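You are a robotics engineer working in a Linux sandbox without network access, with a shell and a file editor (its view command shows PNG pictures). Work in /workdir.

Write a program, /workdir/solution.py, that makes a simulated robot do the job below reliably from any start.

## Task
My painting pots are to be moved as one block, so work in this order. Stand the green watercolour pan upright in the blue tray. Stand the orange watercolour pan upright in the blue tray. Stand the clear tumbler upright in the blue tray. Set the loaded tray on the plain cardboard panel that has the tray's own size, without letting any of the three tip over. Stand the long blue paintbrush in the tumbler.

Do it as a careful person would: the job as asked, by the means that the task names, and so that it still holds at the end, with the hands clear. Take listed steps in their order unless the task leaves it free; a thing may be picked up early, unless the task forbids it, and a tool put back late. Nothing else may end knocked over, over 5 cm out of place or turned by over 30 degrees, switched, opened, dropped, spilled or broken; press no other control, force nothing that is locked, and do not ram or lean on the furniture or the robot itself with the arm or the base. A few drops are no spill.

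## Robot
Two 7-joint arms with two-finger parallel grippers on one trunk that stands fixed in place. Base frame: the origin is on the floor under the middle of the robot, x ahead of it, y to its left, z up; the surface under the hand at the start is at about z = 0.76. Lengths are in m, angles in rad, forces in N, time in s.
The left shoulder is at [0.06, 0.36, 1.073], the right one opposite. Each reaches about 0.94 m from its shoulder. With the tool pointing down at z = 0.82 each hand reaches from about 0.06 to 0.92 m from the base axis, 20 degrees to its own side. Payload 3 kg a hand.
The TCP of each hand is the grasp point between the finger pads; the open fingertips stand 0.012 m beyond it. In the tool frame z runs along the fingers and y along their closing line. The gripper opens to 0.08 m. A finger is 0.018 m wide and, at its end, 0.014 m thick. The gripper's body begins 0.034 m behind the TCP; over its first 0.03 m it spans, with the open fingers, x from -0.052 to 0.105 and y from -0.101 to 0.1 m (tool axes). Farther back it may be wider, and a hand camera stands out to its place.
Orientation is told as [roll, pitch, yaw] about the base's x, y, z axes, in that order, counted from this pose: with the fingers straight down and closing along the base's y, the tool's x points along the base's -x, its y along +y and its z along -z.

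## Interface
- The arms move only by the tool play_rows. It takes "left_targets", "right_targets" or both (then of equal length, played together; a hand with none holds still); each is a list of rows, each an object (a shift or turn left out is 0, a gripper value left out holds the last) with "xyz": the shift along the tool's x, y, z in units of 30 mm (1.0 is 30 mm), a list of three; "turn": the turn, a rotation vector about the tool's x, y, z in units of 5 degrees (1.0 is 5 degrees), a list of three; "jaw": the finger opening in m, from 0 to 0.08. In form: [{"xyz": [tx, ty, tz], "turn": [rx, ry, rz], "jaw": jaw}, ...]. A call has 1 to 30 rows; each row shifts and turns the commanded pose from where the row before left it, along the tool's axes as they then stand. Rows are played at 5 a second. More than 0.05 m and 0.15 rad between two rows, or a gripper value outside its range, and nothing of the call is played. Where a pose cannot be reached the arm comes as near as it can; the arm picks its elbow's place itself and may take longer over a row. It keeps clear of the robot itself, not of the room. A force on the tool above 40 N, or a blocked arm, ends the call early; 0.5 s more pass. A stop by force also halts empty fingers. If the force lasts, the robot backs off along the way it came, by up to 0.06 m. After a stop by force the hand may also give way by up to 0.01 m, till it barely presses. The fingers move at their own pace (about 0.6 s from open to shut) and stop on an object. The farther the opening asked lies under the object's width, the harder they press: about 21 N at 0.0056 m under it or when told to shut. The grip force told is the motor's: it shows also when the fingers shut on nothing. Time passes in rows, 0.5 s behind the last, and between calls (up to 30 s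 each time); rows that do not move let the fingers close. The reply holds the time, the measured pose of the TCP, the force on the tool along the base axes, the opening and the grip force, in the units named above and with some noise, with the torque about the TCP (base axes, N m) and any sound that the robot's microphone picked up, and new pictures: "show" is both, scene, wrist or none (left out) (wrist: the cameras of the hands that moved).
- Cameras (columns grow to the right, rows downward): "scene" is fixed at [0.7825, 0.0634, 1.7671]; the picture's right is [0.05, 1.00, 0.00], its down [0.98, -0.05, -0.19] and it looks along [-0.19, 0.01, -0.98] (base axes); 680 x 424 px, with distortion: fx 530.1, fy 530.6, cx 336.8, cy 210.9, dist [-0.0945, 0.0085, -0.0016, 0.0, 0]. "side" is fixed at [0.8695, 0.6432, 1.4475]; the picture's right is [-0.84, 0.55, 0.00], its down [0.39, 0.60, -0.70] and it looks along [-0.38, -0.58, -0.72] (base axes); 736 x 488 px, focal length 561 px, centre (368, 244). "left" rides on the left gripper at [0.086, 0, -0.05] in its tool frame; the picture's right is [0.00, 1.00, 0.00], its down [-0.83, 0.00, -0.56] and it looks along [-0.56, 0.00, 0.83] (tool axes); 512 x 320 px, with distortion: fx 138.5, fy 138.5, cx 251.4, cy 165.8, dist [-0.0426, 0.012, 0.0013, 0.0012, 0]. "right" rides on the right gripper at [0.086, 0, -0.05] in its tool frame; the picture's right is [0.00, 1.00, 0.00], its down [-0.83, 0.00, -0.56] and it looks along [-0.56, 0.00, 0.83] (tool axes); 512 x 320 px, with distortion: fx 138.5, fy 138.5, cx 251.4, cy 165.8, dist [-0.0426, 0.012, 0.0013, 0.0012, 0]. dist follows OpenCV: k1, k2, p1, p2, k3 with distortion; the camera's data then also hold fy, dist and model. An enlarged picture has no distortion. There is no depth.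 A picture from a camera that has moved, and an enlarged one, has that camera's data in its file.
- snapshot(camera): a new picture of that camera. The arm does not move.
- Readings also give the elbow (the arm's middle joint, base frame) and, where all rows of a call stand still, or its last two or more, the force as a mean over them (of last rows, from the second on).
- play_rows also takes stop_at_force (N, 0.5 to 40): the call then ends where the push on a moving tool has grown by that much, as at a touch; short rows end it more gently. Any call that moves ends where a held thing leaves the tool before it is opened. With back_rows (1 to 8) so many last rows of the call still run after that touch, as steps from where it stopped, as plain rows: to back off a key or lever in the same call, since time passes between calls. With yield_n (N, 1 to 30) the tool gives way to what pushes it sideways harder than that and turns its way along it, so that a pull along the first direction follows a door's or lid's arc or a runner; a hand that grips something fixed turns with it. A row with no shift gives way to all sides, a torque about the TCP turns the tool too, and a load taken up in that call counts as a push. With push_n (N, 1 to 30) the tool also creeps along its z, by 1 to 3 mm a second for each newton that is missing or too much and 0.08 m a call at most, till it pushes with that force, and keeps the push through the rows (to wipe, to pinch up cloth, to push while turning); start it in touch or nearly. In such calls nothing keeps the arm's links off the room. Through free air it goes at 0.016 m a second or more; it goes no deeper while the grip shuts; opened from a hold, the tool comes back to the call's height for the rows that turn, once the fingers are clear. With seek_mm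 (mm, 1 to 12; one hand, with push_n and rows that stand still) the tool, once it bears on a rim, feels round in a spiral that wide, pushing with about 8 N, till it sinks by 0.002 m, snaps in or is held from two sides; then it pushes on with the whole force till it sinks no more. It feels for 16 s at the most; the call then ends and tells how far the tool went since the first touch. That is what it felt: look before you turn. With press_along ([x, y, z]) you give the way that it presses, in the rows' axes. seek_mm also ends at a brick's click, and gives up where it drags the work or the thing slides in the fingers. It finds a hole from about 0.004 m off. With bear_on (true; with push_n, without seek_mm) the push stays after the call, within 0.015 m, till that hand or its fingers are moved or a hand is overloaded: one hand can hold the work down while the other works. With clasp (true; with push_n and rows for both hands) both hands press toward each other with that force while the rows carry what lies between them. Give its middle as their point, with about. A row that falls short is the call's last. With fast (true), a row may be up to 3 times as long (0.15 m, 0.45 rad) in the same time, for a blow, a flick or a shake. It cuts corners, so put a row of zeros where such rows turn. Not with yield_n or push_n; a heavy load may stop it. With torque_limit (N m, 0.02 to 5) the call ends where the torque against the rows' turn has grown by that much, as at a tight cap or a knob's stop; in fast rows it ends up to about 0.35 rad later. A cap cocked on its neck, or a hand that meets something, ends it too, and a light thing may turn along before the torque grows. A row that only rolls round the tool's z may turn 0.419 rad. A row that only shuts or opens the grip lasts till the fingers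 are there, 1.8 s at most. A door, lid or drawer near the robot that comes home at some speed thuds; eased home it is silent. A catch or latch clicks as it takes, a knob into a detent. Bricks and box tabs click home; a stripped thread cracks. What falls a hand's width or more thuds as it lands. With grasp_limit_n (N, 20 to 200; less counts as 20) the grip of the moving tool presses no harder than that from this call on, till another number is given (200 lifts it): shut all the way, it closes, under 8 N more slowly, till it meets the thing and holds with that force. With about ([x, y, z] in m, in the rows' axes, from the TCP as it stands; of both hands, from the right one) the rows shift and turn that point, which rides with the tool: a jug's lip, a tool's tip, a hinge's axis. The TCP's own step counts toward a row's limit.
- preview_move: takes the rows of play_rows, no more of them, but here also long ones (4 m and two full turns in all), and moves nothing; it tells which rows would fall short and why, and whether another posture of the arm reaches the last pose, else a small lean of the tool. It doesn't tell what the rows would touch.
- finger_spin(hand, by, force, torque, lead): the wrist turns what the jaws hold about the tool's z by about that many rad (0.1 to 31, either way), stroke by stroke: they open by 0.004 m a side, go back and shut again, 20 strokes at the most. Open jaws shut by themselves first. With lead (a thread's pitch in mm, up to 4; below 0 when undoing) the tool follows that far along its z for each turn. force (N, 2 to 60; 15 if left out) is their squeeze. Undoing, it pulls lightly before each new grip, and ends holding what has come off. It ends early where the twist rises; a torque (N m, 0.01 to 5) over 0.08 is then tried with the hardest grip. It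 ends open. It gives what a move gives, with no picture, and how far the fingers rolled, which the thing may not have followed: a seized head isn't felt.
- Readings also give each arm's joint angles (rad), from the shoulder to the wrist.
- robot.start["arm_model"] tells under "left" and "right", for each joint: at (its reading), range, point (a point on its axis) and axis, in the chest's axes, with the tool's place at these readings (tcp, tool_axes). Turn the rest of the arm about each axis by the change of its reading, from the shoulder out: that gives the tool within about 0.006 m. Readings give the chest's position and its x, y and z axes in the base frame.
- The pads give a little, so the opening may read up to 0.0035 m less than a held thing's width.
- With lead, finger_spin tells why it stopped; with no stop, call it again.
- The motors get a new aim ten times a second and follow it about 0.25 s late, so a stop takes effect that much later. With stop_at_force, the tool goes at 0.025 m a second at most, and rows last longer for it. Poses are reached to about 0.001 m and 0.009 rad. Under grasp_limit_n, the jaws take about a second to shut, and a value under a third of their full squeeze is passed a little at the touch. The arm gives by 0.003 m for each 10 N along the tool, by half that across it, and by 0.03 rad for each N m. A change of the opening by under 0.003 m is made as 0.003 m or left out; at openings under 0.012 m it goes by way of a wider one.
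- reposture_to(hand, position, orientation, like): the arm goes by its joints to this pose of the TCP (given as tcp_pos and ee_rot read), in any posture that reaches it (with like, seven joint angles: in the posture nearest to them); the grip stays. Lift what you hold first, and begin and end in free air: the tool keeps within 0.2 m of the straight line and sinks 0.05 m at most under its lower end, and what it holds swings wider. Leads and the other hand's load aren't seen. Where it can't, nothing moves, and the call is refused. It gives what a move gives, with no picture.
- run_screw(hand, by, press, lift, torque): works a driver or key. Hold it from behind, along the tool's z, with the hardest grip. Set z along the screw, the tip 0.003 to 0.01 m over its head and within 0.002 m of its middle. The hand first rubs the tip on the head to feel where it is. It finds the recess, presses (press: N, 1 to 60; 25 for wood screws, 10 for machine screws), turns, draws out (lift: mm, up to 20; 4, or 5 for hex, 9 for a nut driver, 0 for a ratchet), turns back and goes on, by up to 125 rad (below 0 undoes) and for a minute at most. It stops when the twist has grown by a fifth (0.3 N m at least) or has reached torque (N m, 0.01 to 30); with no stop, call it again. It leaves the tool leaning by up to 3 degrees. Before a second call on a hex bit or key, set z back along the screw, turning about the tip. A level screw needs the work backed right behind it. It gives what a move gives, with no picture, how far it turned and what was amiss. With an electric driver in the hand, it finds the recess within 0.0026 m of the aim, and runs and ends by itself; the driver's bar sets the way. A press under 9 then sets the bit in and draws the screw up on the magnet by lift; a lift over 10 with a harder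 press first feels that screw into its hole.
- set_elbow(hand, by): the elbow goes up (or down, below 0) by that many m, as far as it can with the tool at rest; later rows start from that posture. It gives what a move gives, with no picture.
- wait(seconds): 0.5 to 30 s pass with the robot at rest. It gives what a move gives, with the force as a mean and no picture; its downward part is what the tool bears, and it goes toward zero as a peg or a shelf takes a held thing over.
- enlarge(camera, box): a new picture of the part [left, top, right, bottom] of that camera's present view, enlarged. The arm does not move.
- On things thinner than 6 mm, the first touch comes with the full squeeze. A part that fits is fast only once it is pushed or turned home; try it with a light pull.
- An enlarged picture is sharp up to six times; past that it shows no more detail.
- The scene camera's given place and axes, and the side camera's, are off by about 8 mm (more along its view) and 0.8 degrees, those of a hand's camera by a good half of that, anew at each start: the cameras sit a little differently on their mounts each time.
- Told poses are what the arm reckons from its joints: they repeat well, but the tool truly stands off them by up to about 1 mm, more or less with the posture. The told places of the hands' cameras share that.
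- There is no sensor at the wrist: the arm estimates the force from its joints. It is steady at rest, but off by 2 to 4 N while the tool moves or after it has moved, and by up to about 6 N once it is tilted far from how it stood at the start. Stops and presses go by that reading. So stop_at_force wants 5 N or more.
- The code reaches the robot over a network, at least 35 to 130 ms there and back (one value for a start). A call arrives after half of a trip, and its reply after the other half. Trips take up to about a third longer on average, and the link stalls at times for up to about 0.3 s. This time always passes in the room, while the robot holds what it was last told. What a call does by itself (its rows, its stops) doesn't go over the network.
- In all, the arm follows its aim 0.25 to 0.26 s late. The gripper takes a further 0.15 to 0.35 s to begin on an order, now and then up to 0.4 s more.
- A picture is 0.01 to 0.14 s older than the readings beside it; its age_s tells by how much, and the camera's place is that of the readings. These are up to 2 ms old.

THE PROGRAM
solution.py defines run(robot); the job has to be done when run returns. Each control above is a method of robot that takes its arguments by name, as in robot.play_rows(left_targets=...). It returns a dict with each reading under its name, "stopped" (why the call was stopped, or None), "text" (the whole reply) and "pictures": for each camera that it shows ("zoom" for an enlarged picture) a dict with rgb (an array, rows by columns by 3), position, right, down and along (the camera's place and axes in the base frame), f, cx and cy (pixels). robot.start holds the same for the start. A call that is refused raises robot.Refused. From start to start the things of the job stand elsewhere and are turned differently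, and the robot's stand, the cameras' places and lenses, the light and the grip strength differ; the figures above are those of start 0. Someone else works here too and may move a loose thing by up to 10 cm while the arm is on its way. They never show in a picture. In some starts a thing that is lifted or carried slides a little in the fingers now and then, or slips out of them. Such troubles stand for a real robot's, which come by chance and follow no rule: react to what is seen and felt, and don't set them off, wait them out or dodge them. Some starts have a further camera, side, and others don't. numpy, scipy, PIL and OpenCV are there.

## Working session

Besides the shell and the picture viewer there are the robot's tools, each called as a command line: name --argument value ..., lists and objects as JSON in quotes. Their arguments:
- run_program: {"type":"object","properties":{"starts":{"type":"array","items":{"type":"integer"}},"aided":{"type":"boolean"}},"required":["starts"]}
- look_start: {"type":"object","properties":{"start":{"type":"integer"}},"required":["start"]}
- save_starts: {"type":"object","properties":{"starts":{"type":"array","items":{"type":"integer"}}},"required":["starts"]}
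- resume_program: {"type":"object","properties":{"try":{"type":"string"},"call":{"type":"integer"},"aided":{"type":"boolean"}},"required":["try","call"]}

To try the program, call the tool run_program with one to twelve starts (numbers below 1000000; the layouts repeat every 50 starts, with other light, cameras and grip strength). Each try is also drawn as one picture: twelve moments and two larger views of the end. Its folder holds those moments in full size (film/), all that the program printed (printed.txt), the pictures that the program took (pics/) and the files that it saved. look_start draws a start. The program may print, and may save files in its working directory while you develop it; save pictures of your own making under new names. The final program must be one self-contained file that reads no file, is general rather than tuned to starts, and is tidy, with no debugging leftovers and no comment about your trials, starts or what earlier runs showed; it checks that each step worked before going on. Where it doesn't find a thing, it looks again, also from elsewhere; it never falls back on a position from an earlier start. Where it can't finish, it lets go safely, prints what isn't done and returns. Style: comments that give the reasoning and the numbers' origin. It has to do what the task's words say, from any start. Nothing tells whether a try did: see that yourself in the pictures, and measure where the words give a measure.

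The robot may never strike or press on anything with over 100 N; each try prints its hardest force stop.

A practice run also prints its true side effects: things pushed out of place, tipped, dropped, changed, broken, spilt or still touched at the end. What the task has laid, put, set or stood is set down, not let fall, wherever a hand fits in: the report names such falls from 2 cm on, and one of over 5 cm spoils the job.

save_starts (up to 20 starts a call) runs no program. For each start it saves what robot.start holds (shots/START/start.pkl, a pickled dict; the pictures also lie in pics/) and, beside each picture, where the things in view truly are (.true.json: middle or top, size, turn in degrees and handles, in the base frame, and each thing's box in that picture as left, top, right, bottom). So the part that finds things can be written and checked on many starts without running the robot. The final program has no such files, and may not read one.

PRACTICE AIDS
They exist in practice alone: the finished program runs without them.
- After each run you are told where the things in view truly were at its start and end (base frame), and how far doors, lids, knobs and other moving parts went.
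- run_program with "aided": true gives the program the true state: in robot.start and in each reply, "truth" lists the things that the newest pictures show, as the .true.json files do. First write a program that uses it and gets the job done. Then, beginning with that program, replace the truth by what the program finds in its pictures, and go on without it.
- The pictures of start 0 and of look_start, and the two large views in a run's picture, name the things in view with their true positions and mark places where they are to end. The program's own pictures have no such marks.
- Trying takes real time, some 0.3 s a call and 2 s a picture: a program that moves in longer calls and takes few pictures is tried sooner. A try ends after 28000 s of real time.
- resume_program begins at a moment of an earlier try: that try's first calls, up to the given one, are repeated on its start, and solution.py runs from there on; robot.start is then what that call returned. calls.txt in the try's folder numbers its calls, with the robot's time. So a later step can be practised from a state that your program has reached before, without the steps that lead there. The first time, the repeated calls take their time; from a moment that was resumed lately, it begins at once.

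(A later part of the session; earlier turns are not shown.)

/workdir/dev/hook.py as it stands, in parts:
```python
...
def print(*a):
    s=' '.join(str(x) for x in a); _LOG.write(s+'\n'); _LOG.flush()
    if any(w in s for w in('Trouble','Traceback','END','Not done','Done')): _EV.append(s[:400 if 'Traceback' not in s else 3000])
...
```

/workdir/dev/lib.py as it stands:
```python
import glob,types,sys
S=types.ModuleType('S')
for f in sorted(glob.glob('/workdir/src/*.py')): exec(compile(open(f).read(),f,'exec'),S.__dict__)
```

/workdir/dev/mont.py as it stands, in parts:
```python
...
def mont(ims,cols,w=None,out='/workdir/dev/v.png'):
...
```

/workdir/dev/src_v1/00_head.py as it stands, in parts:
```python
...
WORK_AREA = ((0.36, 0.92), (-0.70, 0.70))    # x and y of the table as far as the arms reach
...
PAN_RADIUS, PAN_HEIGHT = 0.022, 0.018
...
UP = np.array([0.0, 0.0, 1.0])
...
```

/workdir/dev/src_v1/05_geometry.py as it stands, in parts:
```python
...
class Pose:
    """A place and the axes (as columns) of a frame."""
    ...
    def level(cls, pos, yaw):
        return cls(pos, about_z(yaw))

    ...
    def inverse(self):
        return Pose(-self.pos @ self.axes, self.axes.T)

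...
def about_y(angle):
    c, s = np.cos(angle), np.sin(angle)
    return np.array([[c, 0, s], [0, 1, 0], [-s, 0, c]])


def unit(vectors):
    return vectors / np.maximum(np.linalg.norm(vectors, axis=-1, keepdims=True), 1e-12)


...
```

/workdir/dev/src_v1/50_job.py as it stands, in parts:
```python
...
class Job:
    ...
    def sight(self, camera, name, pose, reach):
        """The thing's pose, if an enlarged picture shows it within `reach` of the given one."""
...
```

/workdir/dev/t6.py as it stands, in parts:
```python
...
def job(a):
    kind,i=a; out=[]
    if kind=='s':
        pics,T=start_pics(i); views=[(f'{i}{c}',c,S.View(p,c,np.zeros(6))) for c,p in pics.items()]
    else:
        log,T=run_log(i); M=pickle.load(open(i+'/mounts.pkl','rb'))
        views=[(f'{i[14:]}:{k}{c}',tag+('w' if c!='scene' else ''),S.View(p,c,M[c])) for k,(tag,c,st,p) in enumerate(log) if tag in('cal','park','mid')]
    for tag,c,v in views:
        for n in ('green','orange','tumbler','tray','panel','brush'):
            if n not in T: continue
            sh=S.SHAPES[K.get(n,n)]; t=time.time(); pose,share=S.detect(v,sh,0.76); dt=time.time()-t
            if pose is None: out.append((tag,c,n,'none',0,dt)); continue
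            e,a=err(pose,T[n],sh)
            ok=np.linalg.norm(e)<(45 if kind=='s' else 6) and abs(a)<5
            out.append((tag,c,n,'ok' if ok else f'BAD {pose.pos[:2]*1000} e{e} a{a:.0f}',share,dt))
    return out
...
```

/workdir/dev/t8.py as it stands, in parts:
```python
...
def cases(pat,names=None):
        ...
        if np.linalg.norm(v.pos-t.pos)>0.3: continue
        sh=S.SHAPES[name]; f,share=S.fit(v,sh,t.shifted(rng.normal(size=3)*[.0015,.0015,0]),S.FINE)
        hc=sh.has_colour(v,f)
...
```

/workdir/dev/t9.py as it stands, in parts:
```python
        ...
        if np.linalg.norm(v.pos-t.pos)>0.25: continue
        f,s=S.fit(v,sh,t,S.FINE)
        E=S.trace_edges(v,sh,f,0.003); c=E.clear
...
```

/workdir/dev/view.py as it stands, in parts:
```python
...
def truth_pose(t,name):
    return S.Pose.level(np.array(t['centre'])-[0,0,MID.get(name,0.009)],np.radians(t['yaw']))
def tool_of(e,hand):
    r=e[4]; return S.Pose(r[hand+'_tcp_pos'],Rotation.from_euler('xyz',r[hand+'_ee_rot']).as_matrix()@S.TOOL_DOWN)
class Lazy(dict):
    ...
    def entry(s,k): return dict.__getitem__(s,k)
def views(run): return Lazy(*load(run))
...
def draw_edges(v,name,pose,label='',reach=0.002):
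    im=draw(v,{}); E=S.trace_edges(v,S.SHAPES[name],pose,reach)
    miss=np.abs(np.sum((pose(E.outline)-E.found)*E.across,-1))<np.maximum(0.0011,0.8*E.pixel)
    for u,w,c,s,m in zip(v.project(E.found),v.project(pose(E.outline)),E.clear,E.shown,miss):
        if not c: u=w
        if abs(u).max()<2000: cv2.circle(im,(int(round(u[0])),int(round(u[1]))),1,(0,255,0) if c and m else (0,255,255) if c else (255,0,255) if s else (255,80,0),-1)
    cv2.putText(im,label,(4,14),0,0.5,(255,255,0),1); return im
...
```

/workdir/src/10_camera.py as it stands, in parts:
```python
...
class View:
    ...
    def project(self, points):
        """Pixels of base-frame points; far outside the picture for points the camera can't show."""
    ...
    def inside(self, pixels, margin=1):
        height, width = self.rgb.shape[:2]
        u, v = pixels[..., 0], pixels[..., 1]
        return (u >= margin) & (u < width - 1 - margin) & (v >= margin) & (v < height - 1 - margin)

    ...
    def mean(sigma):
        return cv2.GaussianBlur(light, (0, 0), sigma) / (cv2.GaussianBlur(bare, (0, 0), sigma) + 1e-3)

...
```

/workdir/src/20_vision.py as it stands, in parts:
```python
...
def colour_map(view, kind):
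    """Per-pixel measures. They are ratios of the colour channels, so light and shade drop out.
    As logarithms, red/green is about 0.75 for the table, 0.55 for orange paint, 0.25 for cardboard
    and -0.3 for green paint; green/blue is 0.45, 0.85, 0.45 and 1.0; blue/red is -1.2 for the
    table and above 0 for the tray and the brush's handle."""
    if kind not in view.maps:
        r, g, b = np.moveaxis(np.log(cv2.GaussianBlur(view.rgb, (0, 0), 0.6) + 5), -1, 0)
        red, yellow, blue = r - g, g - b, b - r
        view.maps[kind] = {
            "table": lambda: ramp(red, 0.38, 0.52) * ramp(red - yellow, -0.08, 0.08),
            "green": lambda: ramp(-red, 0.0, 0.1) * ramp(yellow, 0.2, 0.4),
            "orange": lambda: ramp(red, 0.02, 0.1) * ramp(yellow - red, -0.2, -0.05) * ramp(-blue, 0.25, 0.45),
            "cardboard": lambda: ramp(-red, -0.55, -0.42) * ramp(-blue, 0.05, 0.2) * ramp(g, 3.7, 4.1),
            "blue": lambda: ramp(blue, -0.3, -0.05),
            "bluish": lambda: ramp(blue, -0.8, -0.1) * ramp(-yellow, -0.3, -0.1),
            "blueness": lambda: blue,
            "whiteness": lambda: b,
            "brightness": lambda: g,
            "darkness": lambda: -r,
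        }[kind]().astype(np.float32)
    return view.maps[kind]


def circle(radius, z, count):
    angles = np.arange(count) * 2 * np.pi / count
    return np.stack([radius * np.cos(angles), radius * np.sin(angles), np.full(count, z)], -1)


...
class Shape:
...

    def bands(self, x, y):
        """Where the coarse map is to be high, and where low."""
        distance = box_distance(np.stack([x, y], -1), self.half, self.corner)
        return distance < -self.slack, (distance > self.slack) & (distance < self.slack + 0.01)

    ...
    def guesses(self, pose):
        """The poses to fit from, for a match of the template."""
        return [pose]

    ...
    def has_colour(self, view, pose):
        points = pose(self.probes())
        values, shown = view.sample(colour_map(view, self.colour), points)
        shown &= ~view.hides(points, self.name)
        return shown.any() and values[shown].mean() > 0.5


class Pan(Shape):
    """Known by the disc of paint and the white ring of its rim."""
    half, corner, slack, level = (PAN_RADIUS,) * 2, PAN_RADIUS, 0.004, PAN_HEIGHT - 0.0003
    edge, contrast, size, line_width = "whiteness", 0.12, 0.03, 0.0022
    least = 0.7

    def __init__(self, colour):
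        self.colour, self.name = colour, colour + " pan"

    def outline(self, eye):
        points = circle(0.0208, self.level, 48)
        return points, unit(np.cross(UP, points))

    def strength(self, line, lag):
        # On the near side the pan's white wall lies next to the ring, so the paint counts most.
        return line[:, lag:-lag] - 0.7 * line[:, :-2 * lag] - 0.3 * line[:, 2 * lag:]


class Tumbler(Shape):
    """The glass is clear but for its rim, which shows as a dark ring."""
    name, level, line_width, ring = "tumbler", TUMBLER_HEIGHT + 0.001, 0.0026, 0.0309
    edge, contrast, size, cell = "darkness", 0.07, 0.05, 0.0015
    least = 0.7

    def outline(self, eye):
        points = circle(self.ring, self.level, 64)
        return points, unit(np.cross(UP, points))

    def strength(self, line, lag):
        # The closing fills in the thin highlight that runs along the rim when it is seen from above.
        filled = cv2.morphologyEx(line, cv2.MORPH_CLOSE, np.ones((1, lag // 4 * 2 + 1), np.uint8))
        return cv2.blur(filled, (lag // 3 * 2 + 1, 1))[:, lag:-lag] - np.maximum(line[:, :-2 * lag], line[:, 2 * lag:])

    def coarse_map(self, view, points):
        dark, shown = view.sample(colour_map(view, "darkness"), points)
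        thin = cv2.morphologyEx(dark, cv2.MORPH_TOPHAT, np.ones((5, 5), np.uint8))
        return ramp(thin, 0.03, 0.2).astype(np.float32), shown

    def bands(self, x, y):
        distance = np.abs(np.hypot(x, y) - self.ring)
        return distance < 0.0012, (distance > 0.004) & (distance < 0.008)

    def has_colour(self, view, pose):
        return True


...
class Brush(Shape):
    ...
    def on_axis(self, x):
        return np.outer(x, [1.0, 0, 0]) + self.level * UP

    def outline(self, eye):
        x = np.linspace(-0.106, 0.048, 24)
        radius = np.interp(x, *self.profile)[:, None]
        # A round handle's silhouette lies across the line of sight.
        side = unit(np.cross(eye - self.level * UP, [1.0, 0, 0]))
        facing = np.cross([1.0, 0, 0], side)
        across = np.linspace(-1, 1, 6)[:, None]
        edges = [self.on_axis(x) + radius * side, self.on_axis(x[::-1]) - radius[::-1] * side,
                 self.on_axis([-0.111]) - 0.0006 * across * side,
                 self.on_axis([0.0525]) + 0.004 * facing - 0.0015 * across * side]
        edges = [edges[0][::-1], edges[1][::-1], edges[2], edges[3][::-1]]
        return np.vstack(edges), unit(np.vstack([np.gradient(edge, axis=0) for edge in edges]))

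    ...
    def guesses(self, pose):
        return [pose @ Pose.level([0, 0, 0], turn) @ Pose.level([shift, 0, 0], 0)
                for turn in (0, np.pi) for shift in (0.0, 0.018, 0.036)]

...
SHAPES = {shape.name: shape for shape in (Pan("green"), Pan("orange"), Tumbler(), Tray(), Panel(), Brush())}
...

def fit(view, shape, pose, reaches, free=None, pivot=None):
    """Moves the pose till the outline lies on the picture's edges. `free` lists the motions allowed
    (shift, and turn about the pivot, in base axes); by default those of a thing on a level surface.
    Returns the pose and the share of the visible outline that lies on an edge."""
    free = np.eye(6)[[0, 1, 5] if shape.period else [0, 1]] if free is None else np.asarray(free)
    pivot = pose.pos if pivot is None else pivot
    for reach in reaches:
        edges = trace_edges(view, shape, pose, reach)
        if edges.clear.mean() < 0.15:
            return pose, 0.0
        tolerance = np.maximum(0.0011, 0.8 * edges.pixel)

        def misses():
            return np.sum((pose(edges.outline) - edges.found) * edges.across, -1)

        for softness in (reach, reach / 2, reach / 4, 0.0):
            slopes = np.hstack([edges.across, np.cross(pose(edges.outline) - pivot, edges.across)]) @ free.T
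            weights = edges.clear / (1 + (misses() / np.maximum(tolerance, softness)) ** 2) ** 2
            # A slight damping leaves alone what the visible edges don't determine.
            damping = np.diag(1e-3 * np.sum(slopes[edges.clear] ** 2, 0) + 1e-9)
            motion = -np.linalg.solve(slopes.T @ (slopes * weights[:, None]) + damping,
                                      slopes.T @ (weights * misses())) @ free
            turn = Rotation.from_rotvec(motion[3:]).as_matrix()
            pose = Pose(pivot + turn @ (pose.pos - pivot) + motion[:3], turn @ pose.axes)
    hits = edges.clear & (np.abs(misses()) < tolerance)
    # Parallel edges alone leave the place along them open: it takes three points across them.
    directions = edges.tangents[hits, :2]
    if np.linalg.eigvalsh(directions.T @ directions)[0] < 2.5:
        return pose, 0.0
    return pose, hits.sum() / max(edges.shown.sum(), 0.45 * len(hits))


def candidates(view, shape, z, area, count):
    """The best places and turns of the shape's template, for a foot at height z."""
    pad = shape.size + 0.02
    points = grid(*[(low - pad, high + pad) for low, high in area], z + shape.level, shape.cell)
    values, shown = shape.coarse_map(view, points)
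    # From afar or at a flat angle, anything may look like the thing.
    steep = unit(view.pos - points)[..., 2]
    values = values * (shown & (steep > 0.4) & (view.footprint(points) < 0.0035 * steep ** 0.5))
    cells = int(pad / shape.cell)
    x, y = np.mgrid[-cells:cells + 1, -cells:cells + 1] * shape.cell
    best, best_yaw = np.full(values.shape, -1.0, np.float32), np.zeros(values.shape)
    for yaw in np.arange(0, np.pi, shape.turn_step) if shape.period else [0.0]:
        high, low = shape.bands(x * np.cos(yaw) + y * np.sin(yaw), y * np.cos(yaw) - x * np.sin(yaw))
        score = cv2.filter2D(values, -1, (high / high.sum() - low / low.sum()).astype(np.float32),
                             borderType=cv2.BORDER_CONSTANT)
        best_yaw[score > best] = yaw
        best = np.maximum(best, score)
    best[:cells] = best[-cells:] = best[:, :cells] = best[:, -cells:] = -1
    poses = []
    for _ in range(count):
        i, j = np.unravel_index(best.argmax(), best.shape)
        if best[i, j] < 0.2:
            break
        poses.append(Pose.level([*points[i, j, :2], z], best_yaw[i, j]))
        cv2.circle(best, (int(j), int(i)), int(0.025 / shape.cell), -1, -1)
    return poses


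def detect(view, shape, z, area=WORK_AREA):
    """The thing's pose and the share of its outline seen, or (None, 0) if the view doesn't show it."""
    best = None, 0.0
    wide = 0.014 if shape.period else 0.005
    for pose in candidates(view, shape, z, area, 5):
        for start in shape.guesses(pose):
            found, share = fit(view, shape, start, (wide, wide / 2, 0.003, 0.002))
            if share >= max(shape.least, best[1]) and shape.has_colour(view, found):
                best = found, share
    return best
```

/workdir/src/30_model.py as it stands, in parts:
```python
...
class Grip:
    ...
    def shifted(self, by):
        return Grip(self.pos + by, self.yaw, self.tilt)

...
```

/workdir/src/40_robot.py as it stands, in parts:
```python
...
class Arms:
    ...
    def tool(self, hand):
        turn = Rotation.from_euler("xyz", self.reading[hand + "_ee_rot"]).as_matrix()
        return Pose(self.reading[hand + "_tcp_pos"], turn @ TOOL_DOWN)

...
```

```bash
cd /workdir; python3 - <<'E'
p='src/20_vision.py'; s=open(p).read()
s=s.replace('TUMBLER_HEIGHT + 0.001, 0.0026, 0.0309','TUMBLER_HEIGHT, 0.0026, 0.0311')
a=s.index("        x = np.linspace(-0.106, 0.048, 24)"); b=s.index('    def bands(self, x, y):\n        """The thick')
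s=s[:a]+'''        """Both sides, the tail's end and the ferrule's border. The taper is too slight to tell the
        place along the handle, so the sides count as parallel."""
        x = np.linspace(-0.106, 0.048, 24)
        radius = np.interp(x, *self.profile)[:, None]
        # A round handle's silhouette lies across the line of sight.
        ahead = np.array([1.0, 0, 0])
        side = unit(np.cross(eye - self.level * UP, ahead))
        spread = np.linspace(-1, 1, 6)[:, None] * side
        points = [self.on_axis(x) + radius * side, self.on_axis(x) - radius * side,
                  self.on_axis([-0.1105]) + 0.0005 * spread,
                  self.on_axis([0.0525]) + 0.0036 * np.cross(ahead, side) + 0.0015 * spread]
        return np.vstack(points), np.repeat([-ahead, ahead, -side, side], [len(part) for part in points], 0)

'''+s[b:]
s=s.replace('''def fit(view, shape, pose, reaches, free=None, pivot=None):''','''# The share is that of the visible outline which lies on an edge. A fit isn't firm if it rests on
# parallel edges alone: it then has kept the place along them that it began with.
Fit = collections.namedtuple("Fit", "pose share firm")
NO_FIT = Fit(None, 0.0, False)


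def fit(view, shape, pose, reaches, free=None, pivot=None):''')
s=s.replace('''by default those of a thing on a level surface.
    Returns the pose and the share of the visible outline that lies on an edge."""''','''by default those of a thing on a level surface."""''')
s=s.replace("            return pose, 0.0\n        tolerance","            return Fit(pose, 0.0, False)\n        tolerance")
a=s.index("    # Parallel edges alone leave"); b=s.index("def candidates")
s=s[:a]+'''    directions = edges.tangents[hits, :2]
    return Fit(pose, hits.sum() / max(edges.shown.sum(), 0.45 * len(hits)),
               np.linalg.eigvalsh(directions.T @ directions)[0] > 2.5)


'''+s[b:]
a=s.index("def detect(")
s=s[:a]+'''def detect(view, shape, z, area=WORK_AREA):
    """The best fit of a thing that stands at height z somewhere in the area, or NO_FIT."""
    best = NO_FIT
    wide = 0.014 if shape.period else 0.005
    for pose in candidates(view, shape, z, area, 5):
        for start in shape.guesses(pose):
            found = fit(view, shape, start, (wide, wide / 2, 0.003, 0.002))
            if found.firm and found.share >= max(shape.least, best.share) and shape.has_colour(view, found.pose):
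                best = found
    return best

'''
s=s.replace("np.diag(1e-3 * np.sum(slopes[edges.clear] ** 2, 0) + 1e-9)","np.diag(2e-3 * np.sum(slopes[edges.clear] ** 2, 0) + 1e-6)")
open(p,'w').write(s)
E
sed -i 's/f,share=S.fit(/f,share,_=S.fit(/' dev/t8.py; sed -i 's/f,s=S.fit(/f,s,_=S.fit(/' dev/t9.py; sed -i 's/pose,share=S.detect/pose,share,_=S.detect/' dev/t6.py
python3 dev/t8.py '010_*' 'tray,tumbler,brush'
cat > dev/t10.py <<'E'
# chance shares: local fits where the thing is not
import sys; sys.path.insert(0,'dev')
from t8 import *
rng=np.random.default_rng(0); out={n:[] for n in S.THINGS}; ims=[]
for d,n,name,v,e,pose,reach,t in cases(sys.argv[1]):
    if np.linalg.norm(v.pos-t.pos)>0.3: continue
    for nm in {name,'tumbler'}:
      if nm not in e[3]: continue
      tt=truth_pose(e[3][nm],nm)
      for k in range(6):
        a=rng.uniform(0,6.28); r=rng.uniform(0.02,0.07)
        p=S.Pose.level(t.pos+[r*np.cos(a),r*np.sin(a),0],t.yaw+rng.normal()*0.1*(k%2))
        f=S.fit(v,S.SHAPES[nm],p,S.FINE)
        if np.linalg.norm((f.pose.pos-tt.pos)[:2])>0.012:
            hc=S.SHAPES[nm].has_colour(v,f.pose)
            out[nm].append((f.share,hc,f.firm))
            if f.share>0.5 and hc and len(ims)<9 and nm in sys.argv[2:]: ims.append(draw_edges(v,nm,f.pose,f'{d[-7:]}:{n} {f.share:.2f} {f.firm}'))
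for n,o in out.items():
    o=np.array(o); print(n,len(o),'all',np.quantile(o[:,0],[.9,.99,1]),'with colour',np.quantile(o[:,0]*o[:,1],[.9,.99,1]),'and firm',np.quantile(o.prod(1),[.9,.99,1]))
if ims: mont(ims,3,512)
E
python3 dev/t10.py '010_*' tumbler tray
```

```text
tray 74 quantiles [0.68 0.81 0.85 0.9  0.94] err [1.4 2.4 2.7 2.9] no colour 0
tumbler 44 quantiles [0.53 0.68 0.77 0.86 0.97] err [0.9 1.7 2.1 2.2] no colour 0
brush 73 quantiles [0.75 0.87 0.88 0.94 0.98] err [1.3 2.  2.1 6.3] no colour 0
green pan 273 all [0.32 0.56 0.74] with colour [0.   0.   0.15] and firm [0. 0. 0.]
orange pan 297 all [0.31 0.51 0.56] with colour [0.   0.21 0.52] and firm [0.   0.   0.52]
tumbler 1759 all [0.22 0.38 0.49] with colour [0.22 0.38 0.49] and firm [0.1  0.35 0.49]
tray 435 all [0.5  0.67 0.84] with colour [0.49 0.67 0.84] and firm [0.   0.21 0.66]
panel 60 all [0.3  0.49 0.5 ] with colour [0.3  0.49 0.5 ] and firm [0.   0.19 0.46]
brush 434 all [0.43 0.75 0.85] with colour [0.   0.29 0.85] and firm [0. 0. 0.]
```

```bash
cd /workdir; cat > dev/t11.py <<'E'
# in-hand fits: noise between pictures of one hold, and recovery of made-up slides
import sys; sys.path.insert(0,'dev')
from view import *; import os
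rng=np.random.default_rng(0); names=sys.argv[2].split(','); R={n:[] for n in names}; ims=[]
REACH=eval(sys.argv[3]) if len(sys.argv)>3 else (0.012,0.006,0.003,0.002)
def infit(v,name,tool,rel):
    x,y,z=tool.axes.T; O=np.zeros(3)
    f=S.fit(v,S.SHAPES[name],tool@rel,REACH,[[*x,*O],[*z,*O],[*O,*y]],tool.pos)
    return tool.inverse()@f.pose,f
def delta(a,b):
    D=b@a.inverse(); return np.r_[D.pos[[0,2]]*1000,np.degrees(Rotation.from_matrix(D.axes).as_rotvec()[1])]
for d in sorted(glob.glob('runs/'+sys.argv[1])):
    V=views(d[5:]); key=None
    for n in V:
        e=V.entry(n); h=e[5].get('holding')
        if not h or h[0] not in names or e[1]!=h[1]: continue
        v,_=V[n]; name=h[0]; tool=tool_of(e,h[1]); rel=S.Pose(h[2],h[3]); sh=S.SHAPES[name]
        pts=(tool@rel)(sh.outline((tool@rel).inverse()(v.pos))[0])
        if name in S.POTS and (v.inside(v.project(pts)).mean()<0.9 or np.ptp(v.project(pts)[:,0])<230): continue
        if key!=(name,tuple(h[2])):
            key=(name,tuple(h[2])); base,f=infit(v,name,tool,rel); bs=f.share; dl=delta(rel,base); kind='base'; er=np.zeros(3)
        else:
            now,f=infit(v,name,tool,base); dl=delta(base,now); kind='next'
            P=S.Pose([rng.uniform(-.003,.003),0,rng.uniform(-.006,.002)],S.about_y(np.radians(rng.uniform(-9,9))))
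            er=delta(now,infit(v,name,tool,P@base)[0])
        R[name].append((kind,f.share,f.share/max(bs,.01),dl,er,d,n))
        bad=kind=='next' and (np.abs(dl).max()>2 or f.share<0.7*bs) or f.share<0.45
        if bad:
            print(d[-7:],n,name,kind,round(f.share,2),round(bs,2),f.firm,dl)
            if len(ims)<12: ims.append(draw_edges(v,name,f.pose,f'{d[-7:]}:{n} {kind} {f.share:.2f} {dl}'))
for n,r in R.items():
    B=[x for x in r if x[0]=='base']; N=[x for x in r if x[0]=='next']
    print(n,len(B),len(N),'base share',np.quantile([x[1] for x in B],[0,.2,.5]),'bias',np.mean([x[3] for x in B],0),np.std([x[3] for x in B],0),'ratio',np.quantile([x[2] for x in N],[0,.1,.5]))
    print('   noise 50/90/100',*np.quantile(np.abs([x[3] for x in N]),[.5,.9,1],axis=0),' recover err',*np.quantile(np.abs([x[4] for x in N]),[.5,.9,1],axis=0))
if ims: mont(ims,3,512)
E
python3 dev/t11.py '010_*' 'green pan,orange pan,tumbler,tray' | tail -40
```

```text
start12 29 green pan next 0.59 0.93 True [  6.68  -8.62 -10.56]
start12 108 tray next 0.54 0.85 True [-1.37  1.14  0.22]
start12 116 tray next 0.82 0.85 True [-2.16  0.18 -0.21]
_start3 28 green pan next 1.0 1.0 True [-0.79  0.5  -2.56]
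_start3 32 green pan next 0.6 1.0 True [  2.76  -5.98 -20.07]
_start3 52 orange pan next 1.0 0.98 True [-0.68  0.35 -2.66]
_start3 76 tumbler next 0.8 0.87 True [ 2.58 -0.76  0.9 ]
_start3 78 tumbler next 0.64 0.87 True [-1.02 -0.77 -2.19]
_start4 86 tumbler next 0.67 0.75 True [ 3.2  -1.79  1.06]
_start5 57 orange pan next 0.96 1.0 True [-0.53  0.14 -2.44]
_start5 60 orange pan next 0.65 1.0 True [  0.23  -3.25 -14.93]
_start5 83 tumbler next 0.45 0.91 True [ 72.06 -21.92  -4.05]
_start5 107 tray next 0.83 0.83 True [-3.17 -0.66 -0.35]
_start5 110 tray next 0.81 0.83 True [-3.51 -0.06 -0.24]
_start5 113 tray next 0.74 0.83 True [-3.45  0.68  0.15]
_start5 116 tray next 0.86 0.83 True [ 0.4   2.24 -0.18]
_start5 119 tray next 0.77 0.83 True [-0.69  2.73 -0.28]
_start5 123 tray next 0.54 0.83 True [-4.19  1.03 -0.47]
_start6 36 green pan next 1.0 1.0 True [ 0.37 -0.5  -3.31]
_start6 118 tray next 0.75 0.88 True [-3.84  0.13  0.05]
_start6 121 tray next 0.85 0.88 True [0.64 2.17 0.05]
_start6 124 tray next 0.85 0.88 True [ 0.92  2.21 -0.06]
_start6 127 tray next 0.85 0.88 True [1.58 2.15 0.03]
_start7 45 green pan next 0.71 0.96 True [  2.81  -4.53 -14.17]
_start7 120 tray next 0.49 0.71 True [-0.09  1.29  0.19]
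_start8 66 orange pan next 0.83 0.96 True [ 2.66 -2.01  0.98]
_start8 117 tray next 0.78 0.64 True [-0.67  2.11  0.71]
_start8 121 tray next 0.82 0.64 True [0.18 2.56 0.49]
_start8 124 tray next 0.85 0.64 True [-0.12  3.59  0.84]
_start8 127 tray next 0.85 0.64 True [0.07 3.73 0.72]
_start9 74 tumbler next 0.0 0.66 False [ 58.48 -22.29  -1.06]
_start9 76 tumbler next 0.0 0.66 False [ 57.27 -20.57   0.43]
green pan 10 21 base share [0.67 0.95 1.  ] bias [ 0.04 -0.37 -1.44] [1.05 1.03 2.88] ratio [0.6  0.71 1.  ]
   noise 50/90/100 [0.68 0.58 1.28] [ 2.76  4.53 12.56] [ 6.68  8.62 20.07]  recover err [0.08 0.03 0.06] [1.15 0.51 0.77] [ 8.12 10.95 17.87]
orange pan 10 20 base share [0.96 0.98 1.  ] bias [-0.25  0.09 -0.96] [0.66 0.51 0.54] ratio [0.65 0.85 1.  ]
   noise 50/90/100 [0.62 0.32 0.74] [1.33 2.13 3.72] [ 2.66  4.25 14.93]  recover err [0.04 0.02 0.02] [0.13 0.36 0.29] [ 3.86  3.13 10.96]
tumbler 10 20 base share [0.66 0.75 0.86] bias [ 6.08 -2.04 -0.4 ] [19.54  6.72  1.47] ratio [0.   0.45 0.92]
   noise 50/90/100 [0.85 0.35 0.55] [57.39 20.71  1.8 ] [72.06 22.29  4.05]  recover err [0.15 0.04 0.06] [ 9.29 14.6   9.3 ] [53.45 22.7  12.06]
tray 10 53 base share [0.54 0.63 0.83] bias [-0.24 -0.91 -0.64] [1.49 1.16 0.39] ratio [0.63 0.71 0.98]
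   noise 50/90/100 [0.55 0.88 0.2 ] [2.08 2.2  0.52] [4.19 3.73 0.9 ]  recover err [0.02 0.02 0.02] [0.06 0.08 0.06] [7.43 4.02 4.78]
```

View /workdir/dev/v.png

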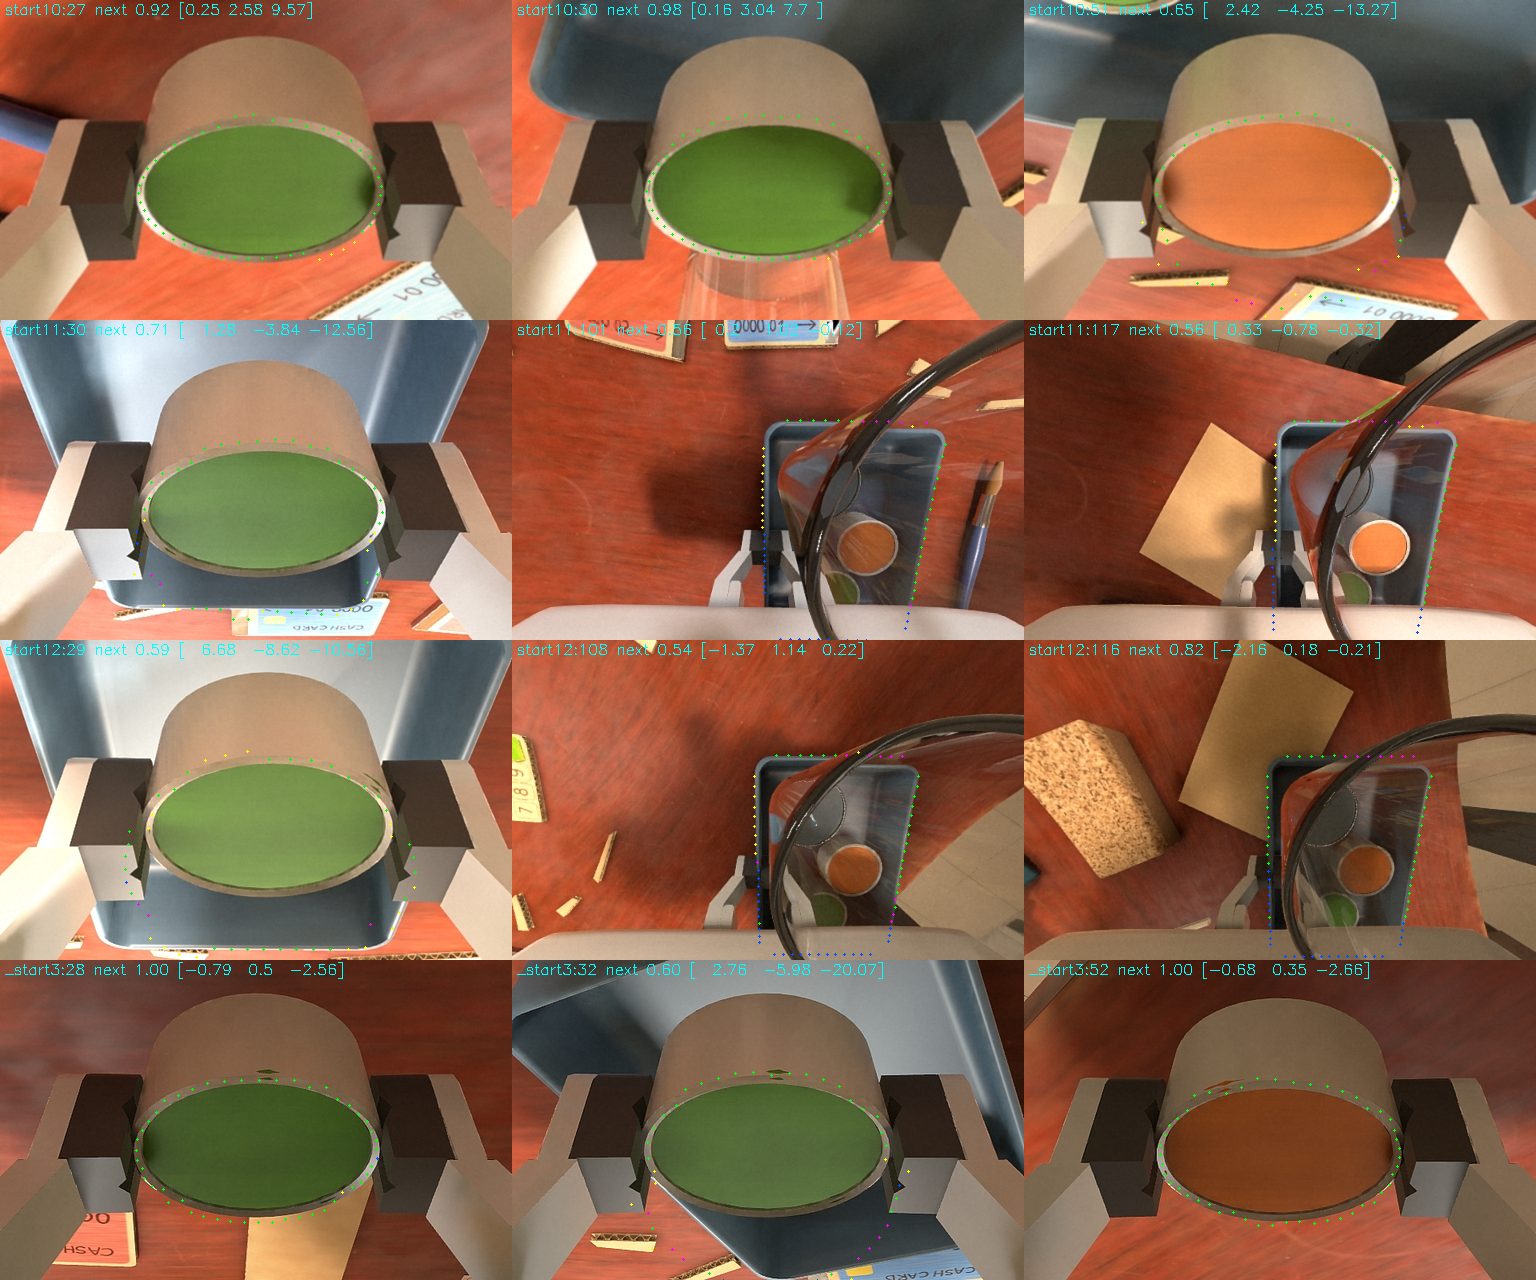

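```bash
cd /workdir; python3 - <<'E'
p='src/20_vision.py'; s=open(p).read()
a=s.index('class Pan(Shape)'); b=s.index('class Tumbler')
s=s[:a]+'''class Pan(Shape):
    """Known by its disc of paint, which is far yellower than the white rim round it."""
    half, corner, slack, level = (PAN_RADIUS,) * 2, PAN_RADIUS, 0.004, PAN_HEIGHT - 0.0005
    edge, contrast, size = "yellowness", 0.1, 0.03
    least = 0.7

    def __init__(self, colour):
        self.colour, self.name = colour, colour + " pan"

    def outline(self, eye):
        points = circle(0.0198, self.level, 48)
        return points, unit(np.cross(UP, points))


'''+s[b:]
s=s.replace('"whiteness": lambda: b,','"yellowness": lambda: yellow,')
open(p,'w').write(s)
p='dev/t11.py'; s=open(p).read()
a=s.index('def infit'); b=s.index('def delta')
s=s[:a]+'''def infit(v,name,tool,rel,bs=None):
    x,y,z=tool.axes.T; O=np.zeros(3); sh=S.SHAPES[name]
    if bs is None: f=S.fit(v,sh,tool@rel,(0.004,0.002,0.002),[[*x,*O],[*y,*O],[*z,*O],[*O,*y]],tool.pos)
    else:
        F=[[*x,*O],[*z,*O],[*O,*y]]
        f=S.fit(v,sh,tool@rel,(0.003,0.002,0.002),F,tool.pos)
        if f.share<0.85*bs:
            f=max([f]+[S.fit(v,sh,tool@S.Pose([0,0,dz],S.about_y(a))@rel,(0.006,0.003,0.002,0.002),F,tool.pos) for a in (-0.15,0,0.15) for dz in (0,0.006)],key=lambda f:f.share)
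    return tool.inverse()@f.pose,f
'''+s[b:]
s=s.replace('infit(v,name,tool,base)','infit(v,name,tool,base,bs)').replace('infit(v,name,tool,P@base)','infit(v,name,tool,P@base,bs)').replace('np.abs(dl).max()>2 ','np.abs(dl).max()>3 ')
open(p,'w').write(s)
E
python3 dev/t8.py '010_*' 'green pan,orange pan';python3 dev/t9.py '010_*' | grep green; python3 dev/t11.py '010_*' 'green pan,orange pan,tumbler,tray' | tail -30
```

```text
green pan 46 quantiles [0.67 1.   1.   1.   1.  ] err [0.7 1.4 1.7 2. ] no colour 0
orange pan 50 quantiles [0.58 1.   1.   1.   1.  ] err [0.7 1.4 1.8 2.1] no colour 0
green pan 42 [-0.1  -0.44] [0.03 0.14 0.23]
start10 108 tray next 0.54 0.82 True [ 0.09  1.02 -0.22]
_start4 86 tumbler next 0.68 0.67 True [ 3.13 -2.77 -0.21]
_start5 83 tumbler next 0.83 0.86 True [ 4.41 -1.23  0.69]
_start5 123 tray next 0.52 0.85 True [-1.    2.57 -0.32]
_start7 120 tray next 0.67 0.82 True [-3.33 -0.2   0.2 ]
_start7 136 tray next 0.62 0.82 True [-3.23 -1.74 -0.39]
_start8 124 tray next 0.54 0.69 True [0.01 3.31 0.38]
_start8 127 tray next 0.46 0.69 True [0.28 3.45 0.3 ]
_start9 76 tumbler next 0.84 0.94 True [14.86 -5.34  0.22]
green pan 9 15 base share [1. 1. 1.] bias [-0.36  0.17  0.48] [0.48 0.59 0.22] ratio [1. 1. 1.]
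   noise 50/90/100 [0.24 0.23 0.27] [0.59 0.49 1.56] [0.66 1.19 1.66]  recover err [0.06 0.03 0.04] [0.1  0.1  0.11] [0.24 0.14 0.37]
orange pan 7 10 base share [1. 1. 1.] bias [-0.8   0.45  0.3 ] [0.28 0.51 0.28] ratio [1. 1. 1.]
   noise 50/90/100 [0.24 0.15 0.27] [0.73 0.54 0.53] [0.8  1.01 1.65]  recover err [0.04 0.04 0.03] [0.08 0.05 0.11] [0.08 0.05 0.12]
tumbler 10 20 base share [0.67 0.82 0.89] bias [ 0.46  0.12 -0.28] [2.55 0.79 1.32] ratio [0.8  0.85 0.94]
   noise 50/90/100 [0.65 0.23 0.34] [3.25 1.58 1.01] [14.86  5.34  2.37]  recover err [0.11 0.03 0.04] [1.   0.3  0.21] [16.6   6.27  0.52]
tray 10 53 base share [0.69 0.79 0.82] bias [ 0.1  -0.82 -0.61] [1.16 0.71 0.27] ratio [0.62 0.72 0.94]
   noise 50/90/100 [0.53 1.01 0.19] [1.53 2.23 0.38] [3.33 3.45 0.95]  recover err [0.03 0.02 0.02] [3.14 1.44 0.08] [6.59 3.09 0.21]
```

```bash
cd /workdir; python3 - <<'E'
p='dev/t11.py'; s=open(p).read()
s=s.replace("F=[[*x,*O],[*z,*O],[*O,*y]]","u=x if name=='brush' else -S.UP; F=[[*u,*O],[*O,*y]]")
s=s.replace("tool@S.Pose([0,0,dz],S.about_y(a))@rel,","(tool@S.Pose([0,0,0],S.about_y(a))@rel).shifted(dz*u),").replace("for dz in (0,0.006)]","for dz in (-0.006*(name=='brush'),0,0.006,0.012)]")
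s=s.replace("P=S.Pose([rng.uniform(-.003,.003),0,rng.uniform(-.006,.002)],","P=S.Pose(([1,0,0] if name=='brush' else S.UP@tool.axes)*np.array(rng.uniform(-.002,.01)),")
s=s.replace("np.ptp(v.project(pts)[:,0])<230","np.ptp(v.project(pts)[:,0])<200")
open(p,'w').write(s)
E
python3 dev/t11.py '010_*' 'green pan,orange pan,tumbler,tray' | tail -30;  python3 dev/t11.py '010_*' 'brush' | tail -30
```

```text
start10 108 tray next 0.56 0.82 True [-0.43  0.97  0.07]
_start5 119 tray next 0.67 0.85 True [-0.14  3.06 -0.38]
_start5 123 tray next 0.56 0.85 True [-0.28  2.87 -0.47]
_start7 136 tray next 0.57 0.82 True [ 0.06 -0.14 -0.4 ]
_start8 124 tray next 0.54 0.69 True [-0.46  3.12  0.56]
_start8 127 tray next 0.46 0.69 True [0.15 3.35 0.32]
green pan 10 21 base share [1. 1. 1.] bias [-0.42  0.13  0.47] [0.47 0.6  0.21] ratio [1. 1. 1.]
   noise 50/90/100 [0.   0.22 0.18] [0.   0.5  1.54] [0.   0.83 1.57]  recover err [0.25 0.16 0.16] [0.96 0.59 0.53] [1.37 0.79 0.82]
orange pan 10 20 base share [1. 1. 1.] bias [-0.85  0.39  0.32] [0.28 0.53 0.29] ratio [1. 1. 1.]
   noise 50/90/100 [0.   0.17 0.11] [0.   0.39 0.31] [0.   0.98 1.94]  recover err [0.29 0.15 0.16] [1.32 0.75 0.69] [2.37 1.36 1.16]
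tumbler 10 20 base share [0.67 0.82 0.89] bias [ 0.46  0.12 -0.28] [2.55 0.79 1.32] ratio [0.8  0.86 0.96]
   noise 50/90/100 [0.   0.2  0.19] [0.12 0.8  1.07] [0.33 1.91 2.18]  recover err [0.16 0.07 0.04] [1.61 0.54 0.33] [1.85 0.71 0.6 ]
tray 10 53 base share [0.69 0.79 0.82] bias [ 0.1  -0.82 -0.61] [1.16 0.71 0.27] ratio [0.66 0.71 0.92]
   noise 50/90/100 [0.36 0.83 0.22] [0.84 1.85 0.45] [1.69 3.35 0.74]  recover err [0.19 0.08 0.06] [0.96 0.37 0.23] [3.01 1.32 1.04]
start12 140 brush next 0.91 0.91 True [ 5.92  0.11 -2.67]
start12 142 brush next 0.0 0.91 False [-233.09  -16.9    27.74]
start12 164 brush next 0.63 1.0 False [-100.29   22.73   21.65]
start12 166 brush next 0.7 1.0 False [-99.13  22.38  21.46]
start12 169 brush next 0.23 1.0 False [ 16.86   2.61 -12.  ]
_start3 148 brush next 0.41 0.96 True [ 0.08 -0.   -0.98]
_start3 150 brush next 0.31 0.96 True [-1.07  1.57  1.51]
_start3 153 brush next 0.6 0.96 True [ 4.21  5.51 30.99]
_start4 146 brush next 0.48 0.98 True [0.9  0.59 6.91]
_start4 148 brush next 0.56 0.98 True [ 4.65  1.43 23.48]
_start4 151 brush next 0.41 0.98 True [  7.72   1.07 -63.33]
_start5 146 brush next 0.45 0.96 True [34.74  0.09 -4.5 ]
_start5 148 brush next 0.42 0.96 True [ 0.73  0.08 -0.72]
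_start5 151 brush next 0.58 0.96 True [ 8.39  0.67 31.24]
_start6 151 brush next 0.45 0.92 True [ -1.1    3.9  -23.35]
_start6 153 brush next 0.48 0.92 True [  3.7    0.48 -22.77]
_start6 156 brush next 0.32 0.92 True [ 1.44 -0.33 -0.07]
_start7 156 brush next 0.73 0.93 True [-6.73 -0.62 12.56]
_start7 157 brush next 0.67 0.93 True [-8.31  0.39 12.42]
_start7 178 brush next 0.48 1.0 False [123.16  47.22 -40.53]
_start7 180 brush next 0.58 1.0 True [ 34.5    2.37 -16.32]
_start7 183 brush next 0.45 1.0 False [ 41.48  -3.18 -27.86]
_start8 151 brush next 0.39 0.92 True [-0.    0.31  0.25]
_start8 153 brush next 0.41 0.92 True [-0.47  1.45  8.24]
_start8 156 brush next 0.4 0.92 True [ 2.13  0.01 20.94]
_start9 230 brush next 0.52 0.75 True [101.71  33.59 -37.96]
_start9 232 brush next 0.43 0.75 True [ 4.82  1.17 10.5 ]
_start9 235 brush next 0.51 0.75 True [-0.12 -0.61 -3.3 ]
brush 14 51 base share [0.68 0.86 0.93] bias [-0.33  5.78 -1.34] [20.24  4.91  9.45] ratio [0.   0.35 0.68]
   noise 50/90/100 [ 4.65  1.07 12.42] [100.29  45.71  40.53] [2906.7   148.61   63.33]  recover err [3.94 1.92 3.54] [81.47 29.57 29.41] [3342.44  274.53   69.53]
```

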